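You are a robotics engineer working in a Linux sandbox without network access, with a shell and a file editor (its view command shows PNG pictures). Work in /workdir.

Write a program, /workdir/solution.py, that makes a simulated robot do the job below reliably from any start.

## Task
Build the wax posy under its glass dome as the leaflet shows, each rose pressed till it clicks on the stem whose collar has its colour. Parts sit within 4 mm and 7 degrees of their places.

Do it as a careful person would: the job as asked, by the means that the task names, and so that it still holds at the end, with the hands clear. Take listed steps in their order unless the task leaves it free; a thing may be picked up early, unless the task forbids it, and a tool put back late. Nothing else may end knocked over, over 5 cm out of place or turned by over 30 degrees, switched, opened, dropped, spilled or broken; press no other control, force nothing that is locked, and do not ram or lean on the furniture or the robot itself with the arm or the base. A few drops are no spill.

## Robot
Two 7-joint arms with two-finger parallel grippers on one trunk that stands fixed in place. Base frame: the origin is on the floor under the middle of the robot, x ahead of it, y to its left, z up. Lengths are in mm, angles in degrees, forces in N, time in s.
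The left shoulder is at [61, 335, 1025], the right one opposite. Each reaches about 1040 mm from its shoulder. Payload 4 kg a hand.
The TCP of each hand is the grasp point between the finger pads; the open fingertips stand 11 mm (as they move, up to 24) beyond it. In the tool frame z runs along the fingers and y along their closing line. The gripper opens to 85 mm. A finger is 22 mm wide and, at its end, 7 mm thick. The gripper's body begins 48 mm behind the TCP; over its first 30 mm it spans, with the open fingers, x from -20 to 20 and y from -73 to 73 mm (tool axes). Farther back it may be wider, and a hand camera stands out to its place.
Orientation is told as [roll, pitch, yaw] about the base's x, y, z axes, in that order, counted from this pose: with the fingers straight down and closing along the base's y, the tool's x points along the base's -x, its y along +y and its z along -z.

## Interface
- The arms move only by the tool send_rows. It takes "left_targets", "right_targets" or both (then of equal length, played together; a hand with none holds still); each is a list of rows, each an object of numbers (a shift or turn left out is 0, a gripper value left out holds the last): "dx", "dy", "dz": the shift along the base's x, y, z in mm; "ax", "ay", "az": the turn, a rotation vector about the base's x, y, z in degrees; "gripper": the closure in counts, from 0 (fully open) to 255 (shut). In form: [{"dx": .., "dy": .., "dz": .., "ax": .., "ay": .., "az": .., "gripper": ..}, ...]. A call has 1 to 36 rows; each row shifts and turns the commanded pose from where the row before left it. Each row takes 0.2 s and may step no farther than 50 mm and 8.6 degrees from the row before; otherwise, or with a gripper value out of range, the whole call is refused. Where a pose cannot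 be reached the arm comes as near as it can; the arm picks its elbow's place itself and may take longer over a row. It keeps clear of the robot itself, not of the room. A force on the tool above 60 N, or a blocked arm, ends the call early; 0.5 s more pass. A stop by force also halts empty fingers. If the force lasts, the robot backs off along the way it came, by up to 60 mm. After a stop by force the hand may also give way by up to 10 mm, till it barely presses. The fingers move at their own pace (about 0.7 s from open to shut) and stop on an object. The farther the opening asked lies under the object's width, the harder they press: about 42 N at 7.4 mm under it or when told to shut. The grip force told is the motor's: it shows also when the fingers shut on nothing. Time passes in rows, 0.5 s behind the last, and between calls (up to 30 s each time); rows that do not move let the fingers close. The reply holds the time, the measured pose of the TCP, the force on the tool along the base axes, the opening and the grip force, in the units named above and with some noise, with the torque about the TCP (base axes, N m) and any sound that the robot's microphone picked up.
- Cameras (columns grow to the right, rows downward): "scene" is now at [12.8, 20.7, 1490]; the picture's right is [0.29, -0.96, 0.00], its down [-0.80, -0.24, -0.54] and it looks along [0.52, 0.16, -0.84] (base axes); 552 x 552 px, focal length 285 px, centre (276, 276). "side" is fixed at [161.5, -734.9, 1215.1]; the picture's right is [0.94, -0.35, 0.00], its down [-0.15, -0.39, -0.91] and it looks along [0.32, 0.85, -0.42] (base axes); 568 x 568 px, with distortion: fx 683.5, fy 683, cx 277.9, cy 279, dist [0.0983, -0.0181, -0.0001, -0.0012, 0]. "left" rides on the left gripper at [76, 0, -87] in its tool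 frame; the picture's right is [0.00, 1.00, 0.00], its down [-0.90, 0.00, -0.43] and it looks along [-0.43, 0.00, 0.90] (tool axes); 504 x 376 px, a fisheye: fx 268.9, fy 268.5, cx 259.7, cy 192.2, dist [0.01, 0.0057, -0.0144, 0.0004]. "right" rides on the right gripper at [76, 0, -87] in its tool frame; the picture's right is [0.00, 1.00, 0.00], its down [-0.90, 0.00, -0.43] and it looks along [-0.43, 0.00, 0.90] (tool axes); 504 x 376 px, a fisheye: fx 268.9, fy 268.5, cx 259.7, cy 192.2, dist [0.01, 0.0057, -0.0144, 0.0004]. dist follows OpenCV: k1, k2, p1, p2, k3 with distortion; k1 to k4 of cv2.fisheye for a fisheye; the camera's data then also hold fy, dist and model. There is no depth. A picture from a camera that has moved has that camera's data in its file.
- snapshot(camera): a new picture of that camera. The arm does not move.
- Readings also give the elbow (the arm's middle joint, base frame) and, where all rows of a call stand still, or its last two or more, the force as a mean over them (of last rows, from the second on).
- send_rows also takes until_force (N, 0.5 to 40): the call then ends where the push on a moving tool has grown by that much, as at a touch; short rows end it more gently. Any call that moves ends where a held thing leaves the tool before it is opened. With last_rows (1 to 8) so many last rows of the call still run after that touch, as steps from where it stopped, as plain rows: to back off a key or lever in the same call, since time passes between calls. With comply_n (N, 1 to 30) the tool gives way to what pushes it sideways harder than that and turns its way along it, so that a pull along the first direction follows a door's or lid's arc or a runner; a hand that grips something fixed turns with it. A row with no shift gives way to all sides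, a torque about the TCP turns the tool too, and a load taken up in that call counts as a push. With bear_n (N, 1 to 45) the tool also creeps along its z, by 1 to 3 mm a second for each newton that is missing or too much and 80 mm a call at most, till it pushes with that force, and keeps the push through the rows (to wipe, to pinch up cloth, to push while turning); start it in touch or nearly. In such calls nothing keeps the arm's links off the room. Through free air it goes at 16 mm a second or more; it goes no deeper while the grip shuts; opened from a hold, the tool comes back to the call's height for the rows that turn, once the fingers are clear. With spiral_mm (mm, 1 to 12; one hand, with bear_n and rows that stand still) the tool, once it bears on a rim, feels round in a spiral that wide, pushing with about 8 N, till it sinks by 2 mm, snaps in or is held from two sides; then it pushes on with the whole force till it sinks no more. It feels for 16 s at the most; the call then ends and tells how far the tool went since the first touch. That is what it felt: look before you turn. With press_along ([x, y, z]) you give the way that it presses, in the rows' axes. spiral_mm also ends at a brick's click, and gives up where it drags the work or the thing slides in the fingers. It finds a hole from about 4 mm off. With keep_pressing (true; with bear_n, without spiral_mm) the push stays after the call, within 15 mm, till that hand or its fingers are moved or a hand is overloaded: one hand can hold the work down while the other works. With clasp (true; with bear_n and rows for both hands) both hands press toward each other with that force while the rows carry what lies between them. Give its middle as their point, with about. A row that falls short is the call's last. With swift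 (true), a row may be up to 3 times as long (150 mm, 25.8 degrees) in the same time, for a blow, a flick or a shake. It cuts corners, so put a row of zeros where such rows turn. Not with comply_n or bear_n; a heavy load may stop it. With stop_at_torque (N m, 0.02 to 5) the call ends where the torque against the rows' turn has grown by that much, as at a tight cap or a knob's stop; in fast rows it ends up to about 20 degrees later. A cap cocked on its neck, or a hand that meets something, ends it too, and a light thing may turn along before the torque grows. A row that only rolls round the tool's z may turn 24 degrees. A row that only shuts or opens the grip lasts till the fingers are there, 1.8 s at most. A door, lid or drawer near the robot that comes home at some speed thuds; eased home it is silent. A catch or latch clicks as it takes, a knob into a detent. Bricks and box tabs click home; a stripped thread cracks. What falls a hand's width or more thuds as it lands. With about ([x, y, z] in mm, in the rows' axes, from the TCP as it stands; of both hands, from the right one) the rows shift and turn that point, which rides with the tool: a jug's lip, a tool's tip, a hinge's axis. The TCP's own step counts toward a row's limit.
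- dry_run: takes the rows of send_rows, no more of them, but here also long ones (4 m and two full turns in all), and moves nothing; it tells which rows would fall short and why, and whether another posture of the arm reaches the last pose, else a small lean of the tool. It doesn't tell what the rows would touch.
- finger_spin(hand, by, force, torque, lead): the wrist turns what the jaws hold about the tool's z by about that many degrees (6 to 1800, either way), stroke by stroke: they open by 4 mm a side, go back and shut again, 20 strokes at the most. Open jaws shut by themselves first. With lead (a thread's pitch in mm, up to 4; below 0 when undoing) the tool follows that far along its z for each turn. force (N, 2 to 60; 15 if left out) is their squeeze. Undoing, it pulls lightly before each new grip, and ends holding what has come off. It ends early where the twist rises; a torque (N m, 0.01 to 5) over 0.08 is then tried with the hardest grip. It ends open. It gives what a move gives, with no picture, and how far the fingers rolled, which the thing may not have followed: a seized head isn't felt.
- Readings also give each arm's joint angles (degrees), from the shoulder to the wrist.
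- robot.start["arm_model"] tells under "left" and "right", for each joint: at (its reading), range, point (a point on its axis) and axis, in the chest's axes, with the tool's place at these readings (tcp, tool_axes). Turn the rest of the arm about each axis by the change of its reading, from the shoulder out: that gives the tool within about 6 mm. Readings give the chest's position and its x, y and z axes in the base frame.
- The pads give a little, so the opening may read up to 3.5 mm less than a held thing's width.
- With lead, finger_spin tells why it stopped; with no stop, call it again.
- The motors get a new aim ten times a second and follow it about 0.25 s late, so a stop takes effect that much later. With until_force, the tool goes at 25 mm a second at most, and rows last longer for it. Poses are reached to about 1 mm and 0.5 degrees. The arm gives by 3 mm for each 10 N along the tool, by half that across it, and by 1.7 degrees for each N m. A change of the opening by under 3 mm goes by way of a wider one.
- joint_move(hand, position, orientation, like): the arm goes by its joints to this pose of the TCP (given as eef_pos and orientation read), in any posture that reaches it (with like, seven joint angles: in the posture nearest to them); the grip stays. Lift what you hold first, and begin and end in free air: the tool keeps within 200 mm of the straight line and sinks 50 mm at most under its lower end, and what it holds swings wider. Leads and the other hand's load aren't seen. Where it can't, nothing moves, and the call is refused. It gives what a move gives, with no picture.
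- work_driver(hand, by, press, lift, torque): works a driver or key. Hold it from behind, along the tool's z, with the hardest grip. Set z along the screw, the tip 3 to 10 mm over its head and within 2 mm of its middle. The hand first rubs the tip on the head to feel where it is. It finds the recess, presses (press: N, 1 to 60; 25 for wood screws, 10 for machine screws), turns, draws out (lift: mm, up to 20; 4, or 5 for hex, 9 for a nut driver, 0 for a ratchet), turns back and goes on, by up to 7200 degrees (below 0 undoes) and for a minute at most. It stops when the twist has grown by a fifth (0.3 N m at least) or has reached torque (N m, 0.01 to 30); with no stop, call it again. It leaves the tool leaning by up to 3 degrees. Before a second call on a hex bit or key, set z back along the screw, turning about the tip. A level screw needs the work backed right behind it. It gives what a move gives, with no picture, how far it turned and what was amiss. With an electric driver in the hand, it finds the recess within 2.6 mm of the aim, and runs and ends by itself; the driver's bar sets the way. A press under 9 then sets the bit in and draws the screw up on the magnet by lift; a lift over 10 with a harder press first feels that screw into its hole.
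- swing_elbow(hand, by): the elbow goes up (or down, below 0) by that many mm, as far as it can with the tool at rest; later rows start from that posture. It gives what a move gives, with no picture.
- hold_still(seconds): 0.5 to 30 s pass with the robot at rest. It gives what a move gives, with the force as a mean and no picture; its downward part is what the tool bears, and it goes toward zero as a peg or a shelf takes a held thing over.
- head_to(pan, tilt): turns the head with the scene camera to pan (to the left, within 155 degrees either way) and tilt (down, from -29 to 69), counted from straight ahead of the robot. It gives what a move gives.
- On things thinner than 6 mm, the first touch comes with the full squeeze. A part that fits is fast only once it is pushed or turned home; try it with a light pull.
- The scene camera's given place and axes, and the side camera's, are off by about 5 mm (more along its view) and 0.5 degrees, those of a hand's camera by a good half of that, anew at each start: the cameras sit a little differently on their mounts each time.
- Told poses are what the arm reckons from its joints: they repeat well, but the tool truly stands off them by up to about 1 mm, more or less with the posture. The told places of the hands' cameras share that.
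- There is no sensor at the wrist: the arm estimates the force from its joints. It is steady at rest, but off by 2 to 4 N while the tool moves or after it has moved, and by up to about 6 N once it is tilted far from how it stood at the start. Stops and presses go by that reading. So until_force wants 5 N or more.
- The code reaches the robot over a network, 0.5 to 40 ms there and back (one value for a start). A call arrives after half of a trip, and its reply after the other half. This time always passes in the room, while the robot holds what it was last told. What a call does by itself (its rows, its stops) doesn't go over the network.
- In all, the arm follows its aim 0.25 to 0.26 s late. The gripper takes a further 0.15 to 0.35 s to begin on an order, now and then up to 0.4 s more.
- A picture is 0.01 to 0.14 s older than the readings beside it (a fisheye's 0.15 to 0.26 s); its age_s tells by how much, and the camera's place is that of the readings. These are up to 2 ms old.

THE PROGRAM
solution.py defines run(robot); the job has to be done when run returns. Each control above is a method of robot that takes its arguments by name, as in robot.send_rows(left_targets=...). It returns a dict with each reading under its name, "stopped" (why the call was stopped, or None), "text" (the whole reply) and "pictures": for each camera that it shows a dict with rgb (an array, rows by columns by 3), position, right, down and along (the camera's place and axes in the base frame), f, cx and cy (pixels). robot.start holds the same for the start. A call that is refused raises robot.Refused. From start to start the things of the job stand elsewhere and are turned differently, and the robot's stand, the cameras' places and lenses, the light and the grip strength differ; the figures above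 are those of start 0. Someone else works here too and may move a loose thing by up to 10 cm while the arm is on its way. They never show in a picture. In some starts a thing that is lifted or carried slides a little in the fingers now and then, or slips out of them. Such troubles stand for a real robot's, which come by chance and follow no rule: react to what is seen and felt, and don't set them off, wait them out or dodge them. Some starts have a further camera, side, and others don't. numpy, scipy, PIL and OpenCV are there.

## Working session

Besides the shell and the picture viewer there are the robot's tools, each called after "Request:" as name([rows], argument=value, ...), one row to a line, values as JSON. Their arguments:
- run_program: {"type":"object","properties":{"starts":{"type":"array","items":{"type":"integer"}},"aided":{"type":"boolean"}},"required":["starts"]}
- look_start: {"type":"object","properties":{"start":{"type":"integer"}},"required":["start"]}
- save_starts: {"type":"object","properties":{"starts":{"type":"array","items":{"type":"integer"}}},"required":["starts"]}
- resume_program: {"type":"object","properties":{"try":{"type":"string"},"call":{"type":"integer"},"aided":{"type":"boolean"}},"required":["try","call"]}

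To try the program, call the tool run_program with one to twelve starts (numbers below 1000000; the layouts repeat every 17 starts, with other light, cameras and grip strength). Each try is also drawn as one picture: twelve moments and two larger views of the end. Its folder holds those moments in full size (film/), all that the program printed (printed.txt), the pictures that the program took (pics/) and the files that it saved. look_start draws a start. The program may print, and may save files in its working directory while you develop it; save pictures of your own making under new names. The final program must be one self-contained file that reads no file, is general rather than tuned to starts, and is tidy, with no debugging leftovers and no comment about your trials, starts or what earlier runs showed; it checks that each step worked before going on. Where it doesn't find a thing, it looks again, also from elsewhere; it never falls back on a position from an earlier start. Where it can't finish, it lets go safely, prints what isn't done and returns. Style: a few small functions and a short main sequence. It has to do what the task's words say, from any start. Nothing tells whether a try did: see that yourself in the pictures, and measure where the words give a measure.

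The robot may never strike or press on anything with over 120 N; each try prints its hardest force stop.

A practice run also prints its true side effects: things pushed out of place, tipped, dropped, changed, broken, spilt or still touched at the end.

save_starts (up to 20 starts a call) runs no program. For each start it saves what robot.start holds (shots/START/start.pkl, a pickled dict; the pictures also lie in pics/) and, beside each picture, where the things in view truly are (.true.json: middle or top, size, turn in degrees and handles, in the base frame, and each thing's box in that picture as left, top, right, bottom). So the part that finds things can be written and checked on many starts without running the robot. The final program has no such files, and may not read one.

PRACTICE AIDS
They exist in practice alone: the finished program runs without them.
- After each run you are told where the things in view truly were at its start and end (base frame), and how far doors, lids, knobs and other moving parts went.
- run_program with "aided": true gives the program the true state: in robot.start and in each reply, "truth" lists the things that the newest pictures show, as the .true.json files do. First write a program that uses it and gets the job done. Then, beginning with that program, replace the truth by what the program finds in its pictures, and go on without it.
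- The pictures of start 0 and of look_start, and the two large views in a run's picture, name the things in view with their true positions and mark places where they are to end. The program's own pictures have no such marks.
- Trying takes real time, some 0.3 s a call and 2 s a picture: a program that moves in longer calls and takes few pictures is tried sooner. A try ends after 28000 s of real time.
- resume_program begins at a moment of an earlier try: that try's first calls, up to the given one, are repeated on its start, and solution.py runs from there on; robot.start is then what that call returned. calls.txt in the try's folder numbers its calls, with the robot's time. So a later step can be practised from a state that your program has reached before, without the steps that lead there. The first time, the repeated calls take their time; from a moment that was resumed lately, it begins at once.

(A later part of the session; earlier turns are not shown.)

View /workdir/pics/a.png

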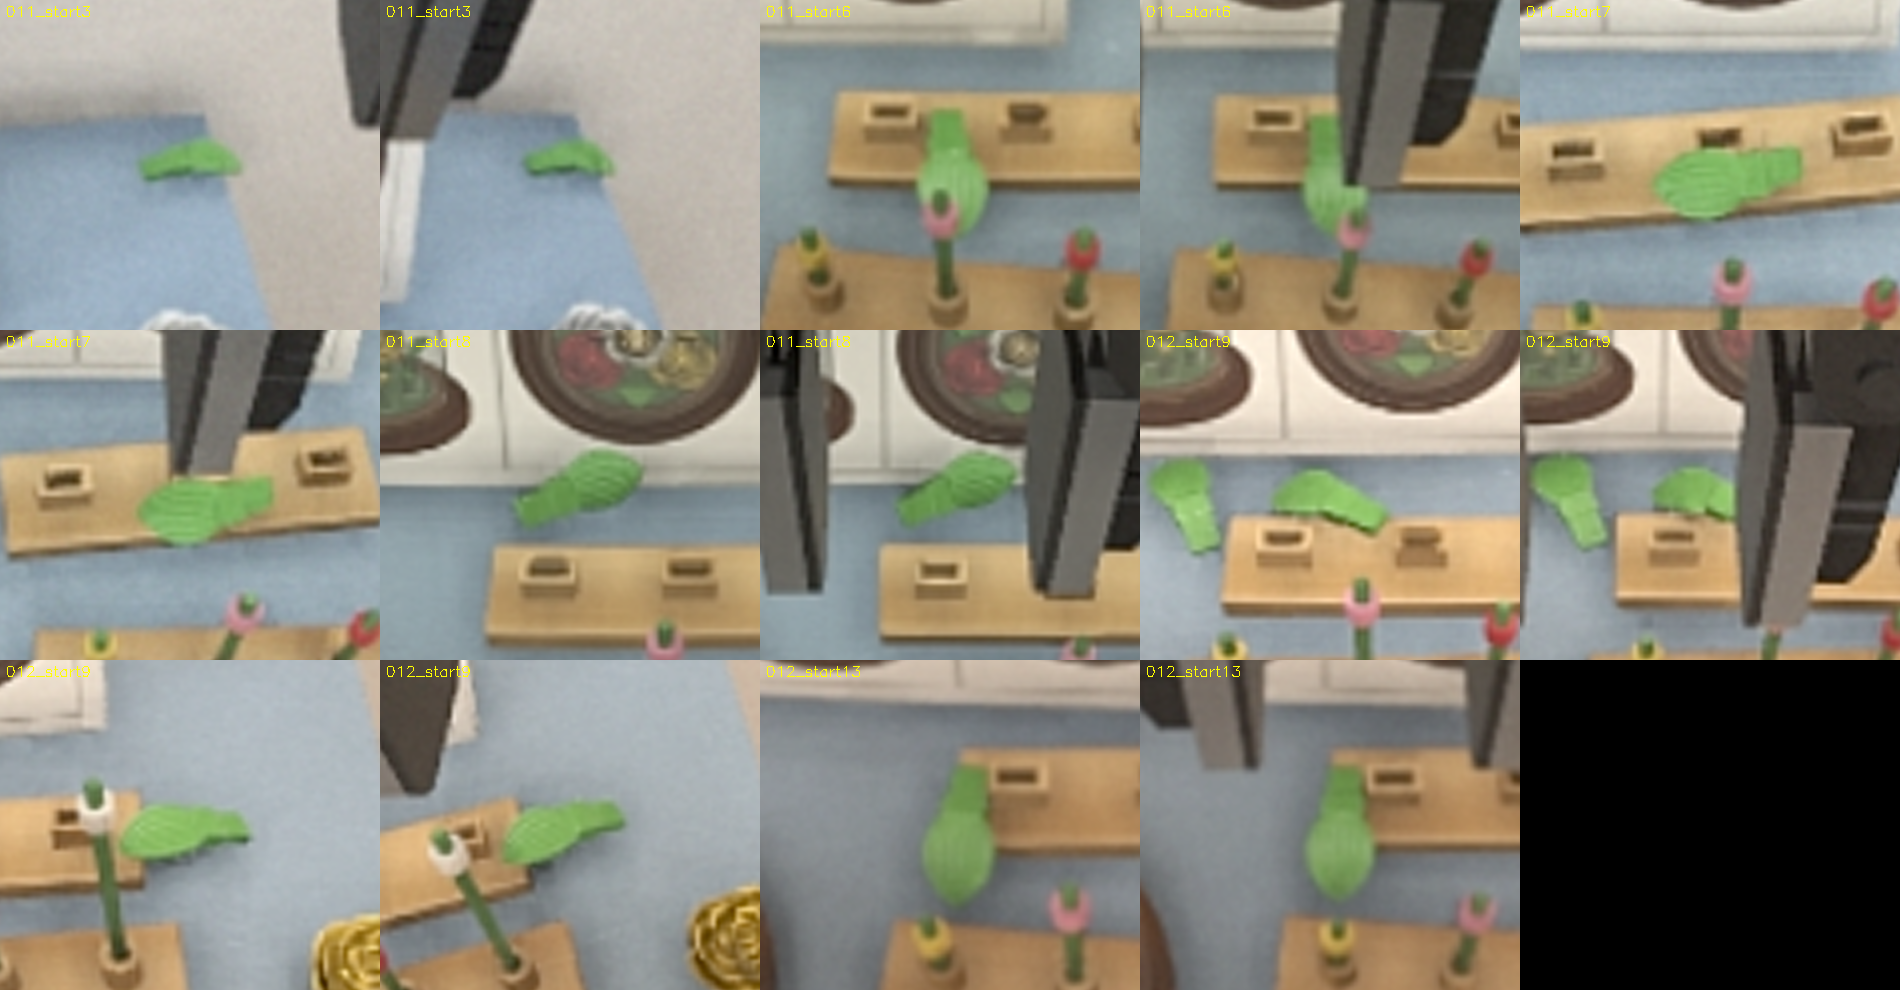

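```bash
cd /workdir && ls -la . src dev runs | head -100 && cat src/10_geometry.py src/15_shapes.py
```

```text
.:
total 68
drwxr-xr-x  8 agent agent  4096 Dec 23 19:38 .
drwxr-xr-x 22 root  root   4096 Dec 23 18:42 ..
drwxr-xr-x  2 agent agent  4096 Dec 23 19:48 dev
drwxr-xr-x  2 agent agent  4096 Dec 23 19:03 pics
drwxr-xr-x 41 agent agent  4096 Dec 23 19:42 runs
drwxr-xr-x 19 agent agent  4096 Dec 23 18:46 shots
-rw-r--r--  1 agent agent  7111 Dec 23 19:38 solution.py
drwxr-xr-x  2 agent agent  4096 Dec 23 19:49 src
drwxr-xr-x  3 agent agent  4096 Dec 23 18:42 start0
-rw-r--r--  1 agent agent 26455 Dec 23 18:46 truth.txt

dev:
total 60
drwxr-xr-x 2 agent agent 4096 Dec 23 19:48 .
drwxr-xr-x 8 agent agent 4096 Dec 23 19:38 ..
-rw-r--r-- 1 agent agent 4386 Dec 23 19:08 base.py
-rw-r--r-- 1 agent agent 2122 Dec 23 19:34 col.py
-rw-r--r-- 1 agent agent 5395 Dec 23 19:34 geo.py
-rw-r--r-- 1 agent agent 5988 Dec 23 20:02 h.py
-rw-r--r-- 1 agent agent  370 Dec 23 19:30 layouts.py
-rw-r--r-- 1 agent agent  820 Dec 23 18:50 mont.py
-rw-r--r-- 1 agent agent  543 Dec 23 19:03 show.py
-rw-r--r-- 1 agent agent 2292 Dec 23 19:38 survey_run.py
-rw-r--r-- 1 agent agent 1003 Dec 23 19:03 t1.py
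-rw-r--r-- 1 agent agent  765 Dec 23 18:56 t2.py

runs:
total 164
drwxr-xr-x 41 agent agent 4096 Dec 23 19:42 .
drwxr-xr-x  8 agent agent 4096 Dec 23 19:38 ..
drwxr-xr-x  4 agent agent 4096 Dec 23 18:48 002_start1
drwxr-xr-x  4 agent agent 4096 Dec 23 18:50 003_start1
drwxr-xr-x  4 agent agent 4096 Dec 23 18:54 004_start1
drwxr-xr-x  4 agent agent 4096 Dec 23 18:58 005_start1
drwxr-xr-x  4 agent agent 4096 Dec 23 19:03 006_start1
drwxr-xr-x  4 agent agent 4096 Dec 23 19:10 007_start1
drwxr-xr-x  4 agent agent 4096 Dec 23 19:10 007_start18
drwxr-xr-x  4 agent agent 4096 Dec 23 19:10 007_start35
drwxr-xr-x  4 agent agent 4096 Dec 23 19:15 008_start1
drwxr-xr-x  4 agent agent 4096 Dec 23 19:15 008_start18
drwxr-xr-x  4 agent agent 4096 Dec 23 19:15 008_start35
drwxr-xr-x  4 agent agent 4096 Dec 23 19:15 008_start52
drwxr-xr-x  4 agent agent 4096 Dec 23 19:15 008_start69
drwxr-xr-x  4 agent agent 4096 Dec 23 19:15 008_start86
drwxr-xr-x  4 agent agent 4096 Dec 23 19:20 009_start1
drwxr-xr-x  4 agent agent 4096 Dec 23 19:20 009_start35
drwxr-xr-x  4 agent agent 4096 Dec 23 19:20 009_start52
drwxr-xr-x  4 agent agent 4096 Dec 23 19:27 010_start1
drwxr-xr-x  4 agent agent 4096 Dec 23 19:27 010_start35
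drwxr-xr-x  4 agent agent 4096 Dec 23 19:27 010_start52
drwxr-xr-x  4 agent agent 4096 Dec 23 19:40 011_start0
drwxr-xr-x  4 agent agent 4096 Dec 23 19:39 011_start1
drwxr-xr-x  4 agent agent 4096 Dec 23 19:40 011_start2
drwxr-xr-x  4 agent agent 4096 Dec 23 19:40 011_start3
drwxr-xr-x  4 agent agent 4096 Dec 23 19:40 011_start4
drwxr-xr-x  4 agent agent 4096 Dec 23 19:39 011_start5
drwxr-xr-x  4 agent agent 4096 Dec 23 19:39 011_start6
drwxr-xr-x  4 agent agent 4096 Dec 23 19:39 011_start7
drwxr-xr-x  4 agent agent 4096 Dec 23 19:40 011_start8
drwxr-xr-x  4 agent agent 4096 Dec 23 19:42 012_start10
drwxr-xr-x  4 agent agent 4096 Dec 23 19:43 012_start11
drwxr-xr-x  4 agent agent 4096 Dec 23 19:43 012_start12
drwxr-xr-x  4 agent agent 4096 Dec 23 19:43 012_start13
drwxr-xr-x  4 agent agent 4096 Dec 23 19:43 012_start14
drwxr-xr-x  4 agent agent 4096 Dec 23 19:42 012_start15
drwxr-xr-x  4 agent agent 4096 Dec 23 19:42 012_start16
drwxr-xr-x  4 agent agent 4096 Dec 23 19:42 012_start20
drwxr-xr-x  4 agent agent 4096 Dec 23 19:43 012_start27
drwxr-xr-x  4 agent agent 4096 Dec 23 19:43 012_start9

src:
total 32
drwxr-xr-x 2 agent agent 4096 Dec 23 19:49 .
drwxr-xr-x 8 agent agent 4096 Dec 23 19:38 ..
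-rw-r--r-- 1 agent agent 2159 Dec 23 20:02 10_geometry.py
-rw-r--r-- 1 agent agent 3878 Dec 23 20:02 15_shapes.py
-rw-r--r-- 1 agent agent 8987 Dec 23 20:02 20_vision.py
-rw-r--r-- 1 agent agent 3132 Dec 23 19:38 30_arm.py
"""Builds the wax posy: holder, leaves, stems, roses and dome, in the leaflet's order.

Lengths are in mm, angles in degrees, poses are 4x4 matrices in the base frame.
"""
from collections import namedtuple

import cv2
import numpy as np
from scipy.spatial.transform import Rotation

# ---------------------------------------------------------------- the kit, as the leaflet shows it

# For each colour: the stem's length and the heading of its socket seen from above (None is the middle one).
STEMS = {'yellow': (42, 240), 'red': (55, 120), 'pink': (68, 0), 'white': (97, None)}
SLOTS = (60, 180, 300)
SOCKET_CIRCLE, SLOT_CIRCLE = 29.1, 32.1
WAX = {'yellow': 'yellow', 'red': 'rosy', 'pink': 'rosy', 'white': 'white'}

# ---------------------------------------------------------------- geometry

UP = np.array([0., 0., 1.])
FINGERS_DOWN = np.diag([-1., 1., -1.])


def rot(x=0., y=0., z=0.):
    return cv2.Rodrigues(np.radians([x, y, z]))[0]


def rotvec(R):
    return Rotation.from_matrix(R).as_rotvec(degrees=True)


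def pose(R=np.eye(3), p=(0, 0, 0)):
    T = np.eye(4)
    T[:3, :3], T[:3, 3] = R, p
    return T


def inverse(T):
    return pose(T[:3, :3].T, -T[:3, :3].T @ T[:3, 3])


def moved(T, shift):
    return pose(T[:3, :3], T[:3, 3] + shift)


def apply(T, points):
    return np.asarray(points, float) @ T[:3, :3].T + T[:3, 3]


def unit(v):
    return v / (np.linalg.norm(v, axis=-1, keepdims=True) + 1e-12)


def angle(a, b):
    return np.degrees(np.arccos(np.clip(unit(a) @ unit(b), -1, 1)))


def heading(v):
    return np.degrees(np.arctan2(v[1], v[0]))


def toward(degrees):
    return np.array([np.cos(np.radians(degrees)), np.sin(np.radians(degrees)), 0.])


def wrap(degrees, period=360):
    return (degrees + period / 2) % period - period / 2


def swing(a, b):
    """The shortest rotation that takes direction a to direction b."""
    axis = np.cross(a, b)
    return rot(*(unit(axis) if np.linalg.norm(axis) > 1e-9 else np.array([1., 0, 0])) * angle(a, b))


def hand_turn(yaw, pitch=0.):
    """Orientation of a hand; a positive pitch leans it away from its camera."""
    return rot(z=yaw) @ rot(y=pitch) @ FINGERS_DOWN


# ---------------------------------------------------------------- shapes
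# A shape is a list of convex pieces. A part's origin is the middle of its foot and z is its upright axis.

Piece = namedtuple('Piece', 'colour corners rough', defaults=[1])


def box(x, y, z):
    return np.array([(a, b, c) for a in x for b in y for c in z], float)


def lathe(*profile, count=48):
    """Points on circles given as (radius, height)."""
    circle = np.array([toward(a) for a in np.linspace(0, 360, count, endpoint=False)])
    return np.vstack([radius * circle + z * UP for radius, z in profile])


def mirrored(points, axis):
    return points * (1 - 2 * np.eye(3)[axis])


def fingertip(opening):
    return np.sqrt(57.5 ** 2 - (opening / 2 - 5.6) ** 2) - 33


def finger_boxes(opening):
    """Lower and upper corners, in the tool's frame, of boxes that hold the fingers, their links and the palm."""
    y, z = opening / 2, fingertip(opening)
    one = np.array([[(-11, y, z - 38), (11, y + 7, z)], [(-8, y + 7, z - 38), (8, y + 14, z - 6)],
                    [(-19.5, y + 2, z - 66), (19.5, y + 32, z - 33)],
                    [(-19.5, min(y, 12), -100), (19.5, 60 + 0.15 * opening, z - 50)]])
    return np.vstack([one, np.sort(mirrored(one, 1), axis=1), [[(-20, -38, -100), (20, 38, -46)]]])


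def pad_shape(view):
    """The dark rubber and the light edge of both finger pads."""
    edge = np.array([(11, 0, -37.7)] + [(5.6, 0, -5.4) + 5.4 * toward(a)[[0, 2, 1]] for a in range(0, 91, 15)])
    face = np.vstack([edge, mirrored(edge, 0)])
    at = np.array([0, view.opening / 2 + 0.15, fingertip(view.opening)])
    one = [Piece('rubber', np.vstack([face, face + [0, 1.35, 0]]) + at),
           Piece('steel', box([11], [1.35, 6.6], [-37.7, -18]) + at)]
    return one + [Piece(piece.colour, mirrored(piece.corners, 1)) for piece in one]


def holder_shape(seated):
    shape = [Piece('green', lathe((46, 5 * seated), (46, 5), count=72)),
             Piece('green', lathe((8, 5), (8, 32), count=24)), Piece('hole', lathe((2.6, 29.9), count=24))]
    for turn in (0, 120, 240):
        socket, slot = SOCKET_CIRCLE * toward(turn), pose(rot(z=turn + 60), SLOT_CIRCLE * toward(turn + 60))
        shape += [Piece('green', lathe((6.3, 5), (6.3, 19.2), count=24) + socket),
                  Piece('hole', lathe((2.6, 17.9), count=24) + socket),
                  Piece('green', apply(slot, box([-5.9, 5.9], [-9.5, 9.5], [5, 16.7]))),
                  Piece('hole', apply(slot, box([-3.5, 3.5], [-7.4, 7.4], [17])))]
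    return shape


def leaf_shape():
    """The blade bends toward +y."""
    edge = np.array([(8.4, -0.6, 22), (10.1, -0.3, 26), (11.5, 1.1, 30), (11.8, 2.9, 34), (10.9, 5.2, 38),
                     (8.7, 7.9, 41.5), (5.5, 11.2, 44.5), (0, 14.9, 47.4)])
    rib = edge * [0, 1, 1] - edge[:, :1] * [0, 0.25, 0]
    return [Piece('green', box([-6, 6], [-2.1, 2.1], [0, 13])),
            Piece('green', box([-7.6, 7.6], [-2.7, 2.7], [12.7, 22.3])),
            Piece('green', np.vstack([edge, mirrored(edge, 0), rib]))]


def stem_shape(colour, length):
    collar = lathe((2.4, -18.8), (4.9, -14.8), (4.9, -8), count=24) + length * UP
    return [Piece('green', lathe((1.8, 0), (2.4, 1), (2.4, length - 1), (1.8, length), count=16)),
            Piece(WAX[colour], collar)]


def rose_shape(colour):
    return [Piece('green', lathe((5.8, 0), (7.7, 10), count=24)),
            Piece(WAX[colour], lathe((7.7, 10), (15, 15), (17.9, 20), (19.3, 25), (17.6, 29), (9, 33.5)), 3)]


BASE_SHAPE = [Piece('walnut', lathe((71.7, 2.2), (71.7, 9), (63.5, 18), (52, 27), count=96))]
DOME_SHAPE = [Piece('yellow', lathe((10.7, 171), (10.7, 181.5), (8.5, 183.5), count=24)),
              Piece('yellow', lathe((11.9, 159), (6, 162), count=24)),
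              Piece('gilt', lathe((58.7, 1), (58.7, 6), count=72)), Piece('within gilt', lathe((54.5, 3.5), count=72))]
```

```bash
cd /workdir && cat src/20_vision.py src/30_arm.py
```

```text
# ---------------------------------------------------------------- pictures

# Lower and upper limits of hue, saturation and brightness, from log ratios to the table's colour.
COLOURS = {
    'table': ((-180, 0, -0.9), (180, 0.1, 0.5)),
    'white': ((-75, 0.11, -0.6), (-20, 0.36, 1)),
    'green': ((-150, 0.2, -2.4), (-88, 3, 1)),
    'leaf': ((-130, 0.52, -0.8), (-95, 3, 1)),
    'yellow': ((-87, 0.68, -1.6), (-61, 4, 1)),
    'wood': ((-64, 0.38, -0.6), (-46, 0.8, 1)),
    'walnut': ((-50, 0.26, -2.2), (-20, 1.2, -0.2)),
    'pink': ((-14, 0.3, -2), (25, 0.9, 1)),
    'red': ((-15, 0.85, -3), (15, 4, 0)),
    'rosy': ((-17, 0.3, -3), (25, 4, 1)),
}
# Edges that are told by how red, green and blue change from the inside to the outside.
CONTRASTS = {'hole': (.6, .6, .6), 'rubber': (.6, .6, .6), 'steel': (-.6, -.6, -.6),
             'gilt': (-.5, -.5, 1), 'within gilt': (.5, .5, -1)}


def table_colour(rgb):
    """The table is the bluest bright surface in view."""
    bright = rgb[rgb[..., 1] > 60]
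    blueness = bright[:, 2] / (bright[:, 0] + 1)
    return np.median(bright[blueness > np.percentile(blueness, 90)], axis=0)


class View:
    """A picture of a hand's camera, with the hand's pose and a mask for each colour."""

    def __init__(self, arm, picture):
        self.arm, self.hand, self.opening = arm, arm.pose, arm.opening
        axes = Rotation.from_matrix(np.c_[picture['right'], picture['down'], picture['along']]).as_matrix()
        self.told = inverse(self.hand) @ pose(axes, picture['position'])
        self.focal = np.array([picture['f'], picture['fy']])
        self.centre = np.array([picture['cx'], picture['cy']])
        self.bend = np.r_[picture['dist'][::-1], 1]
        self.rgb = picture['rgb'].astype(np.float32)
        smooth = cv2.GaussianBlur(self.rgb, (0, 0), 0.8) + 4
        if arm.table_colour is None:
            arm.table_colour = table_colour(smooth)
        log = np.log(smooth / arm.table_colour).astype(np.float32)
        red, blue = log[..., 0] - log[..., 1], log[..., 2] - log[..., 1]
        tones = np.dstack([np.degrees(np.arctan2(blue, red)), np.hypot(red, blue), log[..., 1]])
        self.masks = {name: cv2.inRange(tones, *np.float64(limits)) // 255 for name, limits in COLOURS.items()}

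    @property
    def eye(self):
        return self.hand @ self.arm.mount @ self.told

    def pixels(self, points):
        local = apply(inverse(self.eye), points)
        side = np.linalg.norm(local[..., :2], axis=-1, keepdims=True) + 1e-9
        off = np.arctan2(side, local[..., 2:])
        return self.centre + self.focal * local[..., :2] / side * off * np.polyval(self.bend, np.minimum(off, 1.3) ** 2)

    def rays(self, pixels):
        flat = (np.asarray(pixels, float) - self.centre) / self.focal
        off = bent = np.linalg.norm(flat, axis=-1, keepdims=True) + 1e-9
        for _ in range(4):
            off = bent / np.polyval(self.bend, off ** 2)
        return np.concatenate([flat / bent * np.sin(off), np.cos(off)], -1) @ self.eye[:3, :3].T

    def at_height(self, pixels, z):
        rays = self.rays(pixels)
        return self.eye[:3, 3] + rays * (z - self.eye[2, 3]) / np.minimum(rays[..., 2:], -1e-3)

    def sees(self, points):
        """Which points lie in the picture and not behind the gripper."""
        pixels = self.pixels(points)
        free = (pixels > 4).all(-1) & (pixels < np.array(self.rgb.shape[1::-1]) - 5).all(-1)
        free &= np.linalg.norm((pixels - self.centre) / self.focal, axis=-1) < 1
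        start = (self.arm.mount @ self.told)[:3, 3]
        way = apply(inverse(self.hand), points) - start + 1e-9
        for low, high in finger_boxes(self.opening):
            a, b = (low - start) / way, (high - start) / way
            enters = np.minimum(a, b).max(-1)
            free &= (enters > np.maximum(a, b).min(-1)) | (enters > 0.985)
        return free

    def sample(self, image, pixels):
        flat = pixels.reshape(-1, pixels.shape[-2], 2).astype(np.float32)
        values = cv2.remap(np.float32(image), flat, None, cv2.INTER_LINEAR, borderMode=cv2.BORDER_REPLICATE)
        return values.reshape(pixels.shape[:-1] + image.shape[2:])


# ---------------------------------------------------------------- fitting shapes to pictures

def outline(view, shape, T):
    """For each piece of a shape, the points on its outline that are in sight, and their normals in the picture."""
    hulls = []
    for piece in shape:
        pixels = view.pixels(apply(T, piece.corners))
        order = cv2.convexHull(pixels.astype(np.float32), returnPoints=False)[:, 0]
        order = np.r_[order, order[0]]
        sides = np.diff(pixels[order], axis=0)
        hulls.append((piece, piece.corners[order], pixels[order], sides, unit(sides[:, ::-1] * [1, -1])))
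    eye = apply(inverse(T), view.eye[:3, 3])
    for piece, corners, _, sides, normals in hulls:
        ends = np.r_[0, np.cumsum(np.linalg.norm(sides, axis=1))]
        steps = np.arange(0, ends[-1], max(1.5, ends[-1] / 160))[1:]
        points = np.stack([np.interp(steps, ends, corners[:, k]) for k in range(3)], -1)
        normals = normals[np.searchsorted(ends, steps) - 1]
        outside = view.pixels(apply(T, points)) + 1.2 * normals
        keep = view.sees(apply(T, points)) | (piece.colour in ('rubber', 'steel'))
        for other, _, pixels, _, faces in hulls:
            if other is not piece and other.colour in COLOURS and piece.colour in COLOURS:
                before = np.linalg.norm(points - eye, axis=1) < np.linalg.norm(other.corners.mean(0) - eye) - 3
                beside = (outside @ faces.T - (pixels[:-1] * faces).sum(1)).max(1) > 0
                keep &= beside | before & (other.colour != piece.colour)
        if keep.any():
            yield piece, points[keep], normals[keep]


def find_edges(view, colour, pixels, normals, reach):
    """How far out along each normal the picture shows the edge, and how clearly."""
    steps = np.arange(-reach - 3, reach + 3.1, 0.5)
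    lines = pixels[:, None] + steps[:, None] * normals[:, None]
    profile = view.sample(view.rgb, lines)
    change = (profile[:, 2:] + profile[:, 1:-1] - profile[:, :-2] - np.roll(profile, 1, 1)[:, :-2])[:, 1:]
    change, steps = change[:, 2:-2], steps[4:-3] - 0.25
    if colour in COLOURS:
        inside = view.sample(view.masks[colour], lines)
        slope = np.linalg.norm(change, axis=2)
        gate = (inside[:, :-7] + inside[:, 1:-6]) * (2 - inside[:, 6:-1] - inside[:, 7:]) / 4
    else:
        slope = np.maximum(0, change @ CONTRASTS[colour])
        gate = 1
    strength = gate * slope / (slope + 25)
    peaks = (slope >= np.roll(slope, 1, 1)) & (slope > np.roll(slope, -1, 1))
    score = strength * peaks * np.exp(-0.5 * (steps / reach) ** 2)
    rows, best = np.arange(len(pixels)), score[:, 1:-1].argmax(1) + 1
    before, top, after = (slope[rows, best + k] for k in (-1, 0, 1))
    offset = steps[best] + 0.25 * np.clip((after - before) / (2 * top - before - after + 1e-6), -1, 1)
    return offset, np.where(score[rows, best] > 0.12, strength[rows, best], 0)


def nudged(T, change):
    return T @ pose(rot(*change[3:]), change[:3])


def fit(shape, guess, views, spread, reach=8, in_hand=False):
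    """The pose near the guess at which a shape's outline lies on the edges in the pictures.

    The spread tells how far the guess may be off along and about its own axes. With in_hand, poses count from the
    tool. Returns the pose and the share of the outline that was found.
    """
    change, spread = np.zeros(6), np.asarray(spread, float) + 1e-4
    for reach in (reach, reach, (reach + 2) / 2, 3, 2, 2):
        T, slopes, offsets, weights = nudged(guess, change), [np.zeros((0, 6))], [[]], [[]]
        for view in views:
            frame = view.hand if in_hand else np.eye(4)
            for piece, points, normals in outline(view, shape(view) if callable(shape) else shape, frame @ T):
                pixels = view.pixels(apply(frame @ T, points))
                offset, weight = find_edges(view, piece.colour, pixels, normals, round(reach) + piece.rough - 1)
                shifted = view.pixels([apply(frame @ nudged(guess, change + d), points) for d in 0.01 * np.eye(6)])
                slopes.append(100 * ((shifted - pixels) * normals).sum(-1).T / piece.rough)
                offsets.append(offset / piece.rough)
                weights.append(weight)
        slopes, offsets, weights = map(np.concatenate, (slopes, offsets, weights))
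        step = np.zeros(6)
        for tolerance in np.geomspace(reach, max(0.5, reach / 5), 6):
            trust = weights / (1 + ((offsets - slopes @ step) / tolerance) ** 2) ** 2
            step = np.linalg.solve(slopes.T * trust @ slopes + np.diag(spread ** -2),
                                   slopes.T @ (trust * offsets) - change / spread ** 2)
        change += step
    found = (weights > 0) & (abs(offsets - slopes @ step) < 1)
    return nudged(guess, change), found.sum() / max(len(found), 20)


# ---------------------------------------------------------------- arms

class Arm:
    """One arm. A hand's course is [x, y, z, yaw, lean x, lean y], with the yaw unwrapped as the wrist turns."""

    def __init__(self, robot, side):
        self.robot, self.side = robot, side
        self.sign = 1 if side == 'left' else -1
        self.shoulder = np.array([61., 335. * self.sign, 1025.])
        self.mount = np.eye(4)
        self.held = None
        self.heard = ''
        self.read(robot.start)
        roll = robot.start[side + '_joint angles'][6]
        self.yaw = heading(self.wrist(self.pose) - self.shoulder) + self.sign * (180 - roll)

    def read(self, reply):
        turn = Rotation.from_euler('xyz', reply[self.side + '_orientation'], degrees=True).as_matrix()
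        self.pose = pose(turn @ FINGERS_DOWN, reply[self.side + '_eef_pos'])
        self.opening = reply[self.side + '_opening']
        self.force = np.array(reply[self.side + '_ft_force'])
        self.heard += str(reply.get('heard', ''))
        self.reply = reply

    @staticmethod
    def wrist(T):
        return T[:3, 3] - 310 * T[:3, 2]

    def course(self, T, near=None):
        lean = swing(UP, -T[:3, 2])
        yaw = heading((lean.T @ T[:3, :3] @ FINGERS_DOWN)[:, 0])
        if near is None:
            near = heading(self.wrist(T) - self.shoulder) + self.sign * 180
        return np.r_[T[:3, 3], near + wrap(yaw - near), rotvec(lean)[:2]]

    @staticmethod
    def pose_of(course):
        return pose(rot(*course[4:]) @ rot(z=course[3]) @ FINGERS_DOWN, course[:3])

    def between(self, a, b, step=40., turn=8.):
        count = int(np.ceil(max(1e-6, np.linalg.norm(b[:3] - a[:3]) / step, np.linalg.norm(b[3:] - a[3:]) / turn)))
        return [self.pose_of(a + (b - a) * i / count) for i in range(1, count + 1)]

    @staticmethod
    def rows(start, poses):
        rows = []
        for a, b in zip([start] + poses, poses):
            change = np.r_[b[:3, 3] - a[:3, 3], rotvec(b[:3, :3] @ a[:3, :3].T)]
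            rows.append(dict(zip(('dx', 'dy', 'dz', 'ax', 'ay', 'az'), map(float, change))))
        return rows

    def send(self, rows, **options):
        for i in range(0, len(rows), 36):
            self.read(self.robot.send_rows(**{self.side + '_targets': rows[i:i + 36]}, **options))
            if self.reply['stopped']:
                return False
        return True

    def go(self, *targets, step=40., settle=0):
        """Moves through the poses on straight lines; tells whether the hand arrived."""
        here, poses = self.course(self.pose, self.yaw), []
        for target in targets:
            there = self.course(target, here[3] if angle(target[:3, 0], self.pose_of(here)[:3, 0]) < 10 else None)
            poses += self.between(here, there, step) + [target]
            here = there
        free = self.send(self.rows(self.pose, poses[:-1] + [targets[-1]] * settle))
        self.yaw = here[3]
        return free and np.linalg.norm(self.pose[:3, 3] - targets[-1][:3, 3]) < 4

    def grip(self, opening):
        self.send([{'gripper': float(np.clip(255 * (1 - opening / 85), 0, 255))}])
```

```bash
cd /workdir && cat dev/h.py dev/survey_run.py
```

```text
"offline harness: loads src/*.py (without the main part) and logged pictures"
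import glob,pickle,sys,time,types,os
os.chdir('/workdir'); sys.path.insert(0,'/workdir/dev')
_src=''.join(open(f).read() for f in sorted(glob.glob('/workdir/src/*.py')))
open('/tmp/all.py','w').write(_src)
exec(compile(_src,'/tmp/all.py','exec'))
from geo import save,gam,scatter
np.set_printoptions(suppress=True,linewidth=200,precision=2)
class FakeArm:
    def __init__(s,side): s.side=side; s.mount=np.eye(4); s.table_colour=None; s.sign=1 if side=='left' else -1; s.shoulder=np.array([61.,335*s.sign,1025]); s.held=None
def load(run,tags=None,arms=None):
    L=pickle.load(open(f'/workdir/runs/{run}/log.pkl','rb')); arms=arms or {s:FakeArm(s) for s in ('left','right')}; V=[]
    for i,l in enumerate(L):
        if 'pic' not in l: continue
        A=arms[l['cam']]
        if 'read' in l:
            r=l['read']; s=l['cam']; A.pose=pose(Rotation.from_euler('xyz',r[s+'_orientation'],degrees=True).as_matrix()@FINGERS_DOWN,r[s+'_eef_pos']); A.opening=r[s+'_opening']
        else: A.pose=l['pose']; A.opening=l['opening']
        if tags and l['tag'] not in tags and A.table_colour is not None: continue
        v=View(A,l['pic']); v.tag=l['tag']; v.truth=l.get('truth') or []; v.i=i; v.run=run; v.log=l
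        if not tags or l['tag'] in tags: V.append(v)
    return V
SURVEYS=[f'011_start{i}' for i in range(9)]+[f'012_start{i}' for i in (9,10,11,12,13,14,15,16,20,27)]
def truths(V):
    "all things seen in any of the views"
    out=[]
    for v in V:
        for t in v.truth:
            if not any(t['name']==o['name'] and np.linalg.norm(np.subtract(t['centre'],o['centre']))<8 for o in out): out.append(t)
    return out
def draw(view,items,half=60,S=5,centre=None,g=0.7,edges=True):
    "items: (shape, world pose); zoomed crop with outline points (red) and found edges (cyan)"
    if centre is None:
        sh,T=items[0]; sh=sh(view) if callable(sh) else sh; centre=apply(T,np.vstack([p.corners for p in sh])).mean(0)
    u,v=view.pixels(centre).round().astype(int); x0,y0=u-half,v-half
    im=cv2.warpAffine(gam(view.rgb,g),np.array([[S,0,-x0*S+(S-1)/2],[0,S,-y0*S+(S-1)/2]],float),(int(2*half*S),int(2*half*S)),flags=cv2.INTER_CUBIC)
    for sh,T in items:
        for piece,pts,nrm in outline(view,sh(view) if callable(sh) else sh,T):
            colour=piece.colour
            px=view.pixels(apply(T,pts)); off,w=find_edges(view,colour,px,nrm,3)
            for p,n,o,k in zip(px,nrm,off,w):
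                q=(p-[x0,y0])*S+(S-1)/2; cv2.circle(im,tuple((q*16).astype(int)),16,(255,0,0),-1,cv2.LINE_AA,4)
                if k>0 and edges: q=q+o*n*S; cv2.circle(im,tuple((q*16).astype(int)),14,(0,255,255),-1,cv2.LINE_AA,4)
    return np.ascontiguousarray(im[::-1,::-1])
def text(im,t): cv2.putText(im,str(t),(5,16),0,0.5,(255,255,0)); return im
PAINT=dict(table=(40,60,160),white=(255,255,255),green=(0,110,0),leaf=(80,255,80),yellow=(255,255,0),wood=(230,170,110),walnut=(120,60,20),pink=(255,120,200),red=(255,0,0))
def paint(v):
    im=np.zeros(v.rgb.shape,np.uint8)
    for k,c in PAINT.items(): im[v.masks[k]>0]=c
    return np.ascontiguousarray(im[::-1,::-1])
def six(T): return np.r_[T[:3,3],rotvec(T[:3,:3])]
def tune(make,x0,cases,sd,rounds=4,reach=8,verbose=True):
    "make(x)->shape; cases: dicts(views,guess,spread,in_hand); finds the dimensions x that fit all cases"
    x=np.array(x0,float); x0=x.copy(); sd=np.broadcast_to(np.array(sd,float),x.shape)+1e-5; n=len(x)
    def dist(view,corners,T,px):
        P=view.pixels(apply(T,corners)); o=cv2.convexHull(P.astype(np.float32),returnPoints=False)[:,0]; P=P[np.r_[o,o[0]]]
        d=np.diff(P,axis=0); ok=np.linalg.norm(d,axis=1)>1e-6; N=unit(d[:,::-1]*[1,-1])[ok]; return (px@N.T-(P[:-1][ok]*N).sum(1)).max(1)
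    for it in range(rounds):
        H=np.diag(sd**-2); g=-(x-x0)/sd**2; allr=[]; qs=[]
        for c in cases:
            sh=make(x); T,q=fit(sh,c['guess'],c['views'],c['spread'],reach=reach,in_hand=c.get('in_hand',False)); c['T']=T; c['q']=q; qs.append(q)
            J=[];R=[];Wt=[]
            for v in c['views']:
                F=v.hand if c.get('in_hand') else np.eye(4); get=lambda x:(lambda s:s(v) if callable(s) else s)(make(x))
                S0=get(x); Sx=[get(x+0.01*e) for e in np.eye(n)]
                for piece,pts,nrm in outline(v,S0,F@T):
                    colour=piece.colour; k=[p is piece for p in S0].index(True)
                    px=v.pixels(apply(F@T,pts)); off,w=find_edges(v,colour,px,nrm,3); e=px+off[:,None]*nrm
                    r=dist(v,S0[k][1],F@T,e)
                    J.append(np.array([r-dist(v,s[k][1],F@T,e) for s in Sx]+[r-dist(v,S0[k][1],F@nudged(T,0.01*d),e) for d in np.eye(6)]).T*100); R.append(r); Wt.append(w)
            if not J: continue
            J,R,Wt=map(np.concatenate,(J,R,Wt)); allr.append(R[Wt>0]); Wt=Wt/(1+(R/(1.5 if it<rounds-2 else 0.8))**2)**2
            A=J.T*Wt@J; b=J.T@(Wt*R); sp=np.array(c['spread'],float)+1e-4
            A[n:,n:]+=np.diag(sp**-2); b[n:]-=six(inverse(c['guess'])@T)/sp**2; K=A[:n,n:]@np.linalg.inv(A[n:,n:])
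            H=H+A[:n,:n]-K@A[n:,:n]; g=g+b[:n]-K@b[n:]
        x=x+np.linalg.solve(H,g); r=np.concatenate(allr)
        if verbose: print('x',x.round(2).tolist(),'mad',np.median(abs(r)).round(3),'q',np.mean(qs).round(2),flush=True)
    if verbose: print('sd',np.sqrt(np.diag(np.linalg.inv(H))).round(2))
    return x
def calibrate(V,n=99):
    out={}
    for A in {v.arm for v in V}:
        W=[v for v in V if v.arm is A and v.tag not in ('start',) and not any(k in v.tag for k in ('held','over','in','own')) or v.arm is A and v.tag=='fing'][:n]
        if not W: continue
        T,q=max((fit(pad_shape,pose(p=g),W[:2],[3,3,3,.3,.3,.3],reach=8,in_hand=True) for g in ([0,0,0],[3,0,3],[-3,0,-3],[0,3,0],[0,-3,0])),key=lambda r:r[1])
        A.mount=inverse(T)@A.mount
        T,q=fit(pad_shape,np.eye(4),W,[1,1,1,.3,.3,.3],reach=3,in_hand=True); A.mount=inverse(T)@A.mount; out[A.side]=q
    return out
import pickle
def run(robot):
    LOG=[]
    arms={s:Arm(robot,s) for s in ('left','right')}
    def snap(A,tag):
        r=robot.snapshot(camera=A.side); LOG.append(dict(tag=tag,cam=A.side,pic=r['pictures'][A.side],pose=A.pose,opening=A.opening,truth=r.get('truth'),joints=A.reply[A.side+'_joint angles']))
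    est=[]
    for s,A in arms.items():
        p=robot.start['pictures'][s]; LOG.append(dict(tag='start',cam=s,pic=p,pose=A.pose,opening=A.opening,truth=robot.start.get('truth')))
    p=robot.start['pictures']['left']
    im=cv2.GaussianBlur(p['rgb'].astype(np.float32),(0,0),0.8)+4; lg=np.log(im); a=lg[...,0]-lg[...,1]; b=lg[...,2]-lg[...,1]
    m=(b-a>np.percentile((b-a)[im[...,1]>60],90))&(im[...,1]>60); n=lg-np.log(np.median(im[m],0))
    a=n[...,0]-n[...,1]; b=n[...,2]-n[...,1]; h=np.degrees(np.arctan2(b,a)); m=(h>-46)&(h<-22)&(np.hypot(a,b)>0.3)&(n[...,1]<-0.3); m[260:]=0
    d=cv2.distanceTransform(cv2.morphologyEx(m.astype(np.uint8),cv2.MORPH_CLOSE,np.ones((3,3))),cv2.DIST_L2,5); v,u=np.unravel_index(d.argmax(),d.shape)
    x=np.array([u-p['cx'],v-p['cy']])/p['f']; t=np.linalg.norm(x); ray=np.c_[p['right'],p['down'],p['along']]@np.r_[x/t*np.sin(t),np.cos(t)]
    base=p['position']+ray*(758-p['position'][2])/ray[2]; print('base',base.round())
    base[:2]=np.clip(base[:2],[400,-60],[610,110])
    def park(A):
        A.go(moved(A.pose,[0,0,max(0,1030-A.pose[2,3])]),pose(hand_turn(A.sign*90),[330,A.sign*470,1050])); A.read(robot.swing_elbow(hand=A.side,by=300))
    park(arms['left'])
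    for s,ys in (('right',(-300,-150,0)),('left',(130,300))):
        A=arms[s]
        if s=='right': park(A)
        for i,y in enumerate(ys):
            for j,(dx,pitch) in enumerate(((-70,0),(-50,-20))[::1 if i%2==0 else -1]):
                P=base+[dx,y+(j*50-25)*(1 if s=='right' else -1)*(-1 if s=='left' else 1),0]; P[2]=1000
                T=pose(hand_turn(0,pitch),P); az=heading(A.wrist(T)-A.shoulder)
                yaw=max(0,az+25) if s=='left' else min(0,az-25)
                A.grip((85,60,40,25,10,0)[(2*i+j)%6])
                ok=A.go(pose(hand_turn(yaw,pitch),P),settle=3); snap(A,'survey')
                if not ok: print('short',s,P.round(),A.pose[:3,3].round(),A.reply[s+'_joint angles'])
        park(A)
    pickle.dump(LOG,open('log.pkl','wb'))
```

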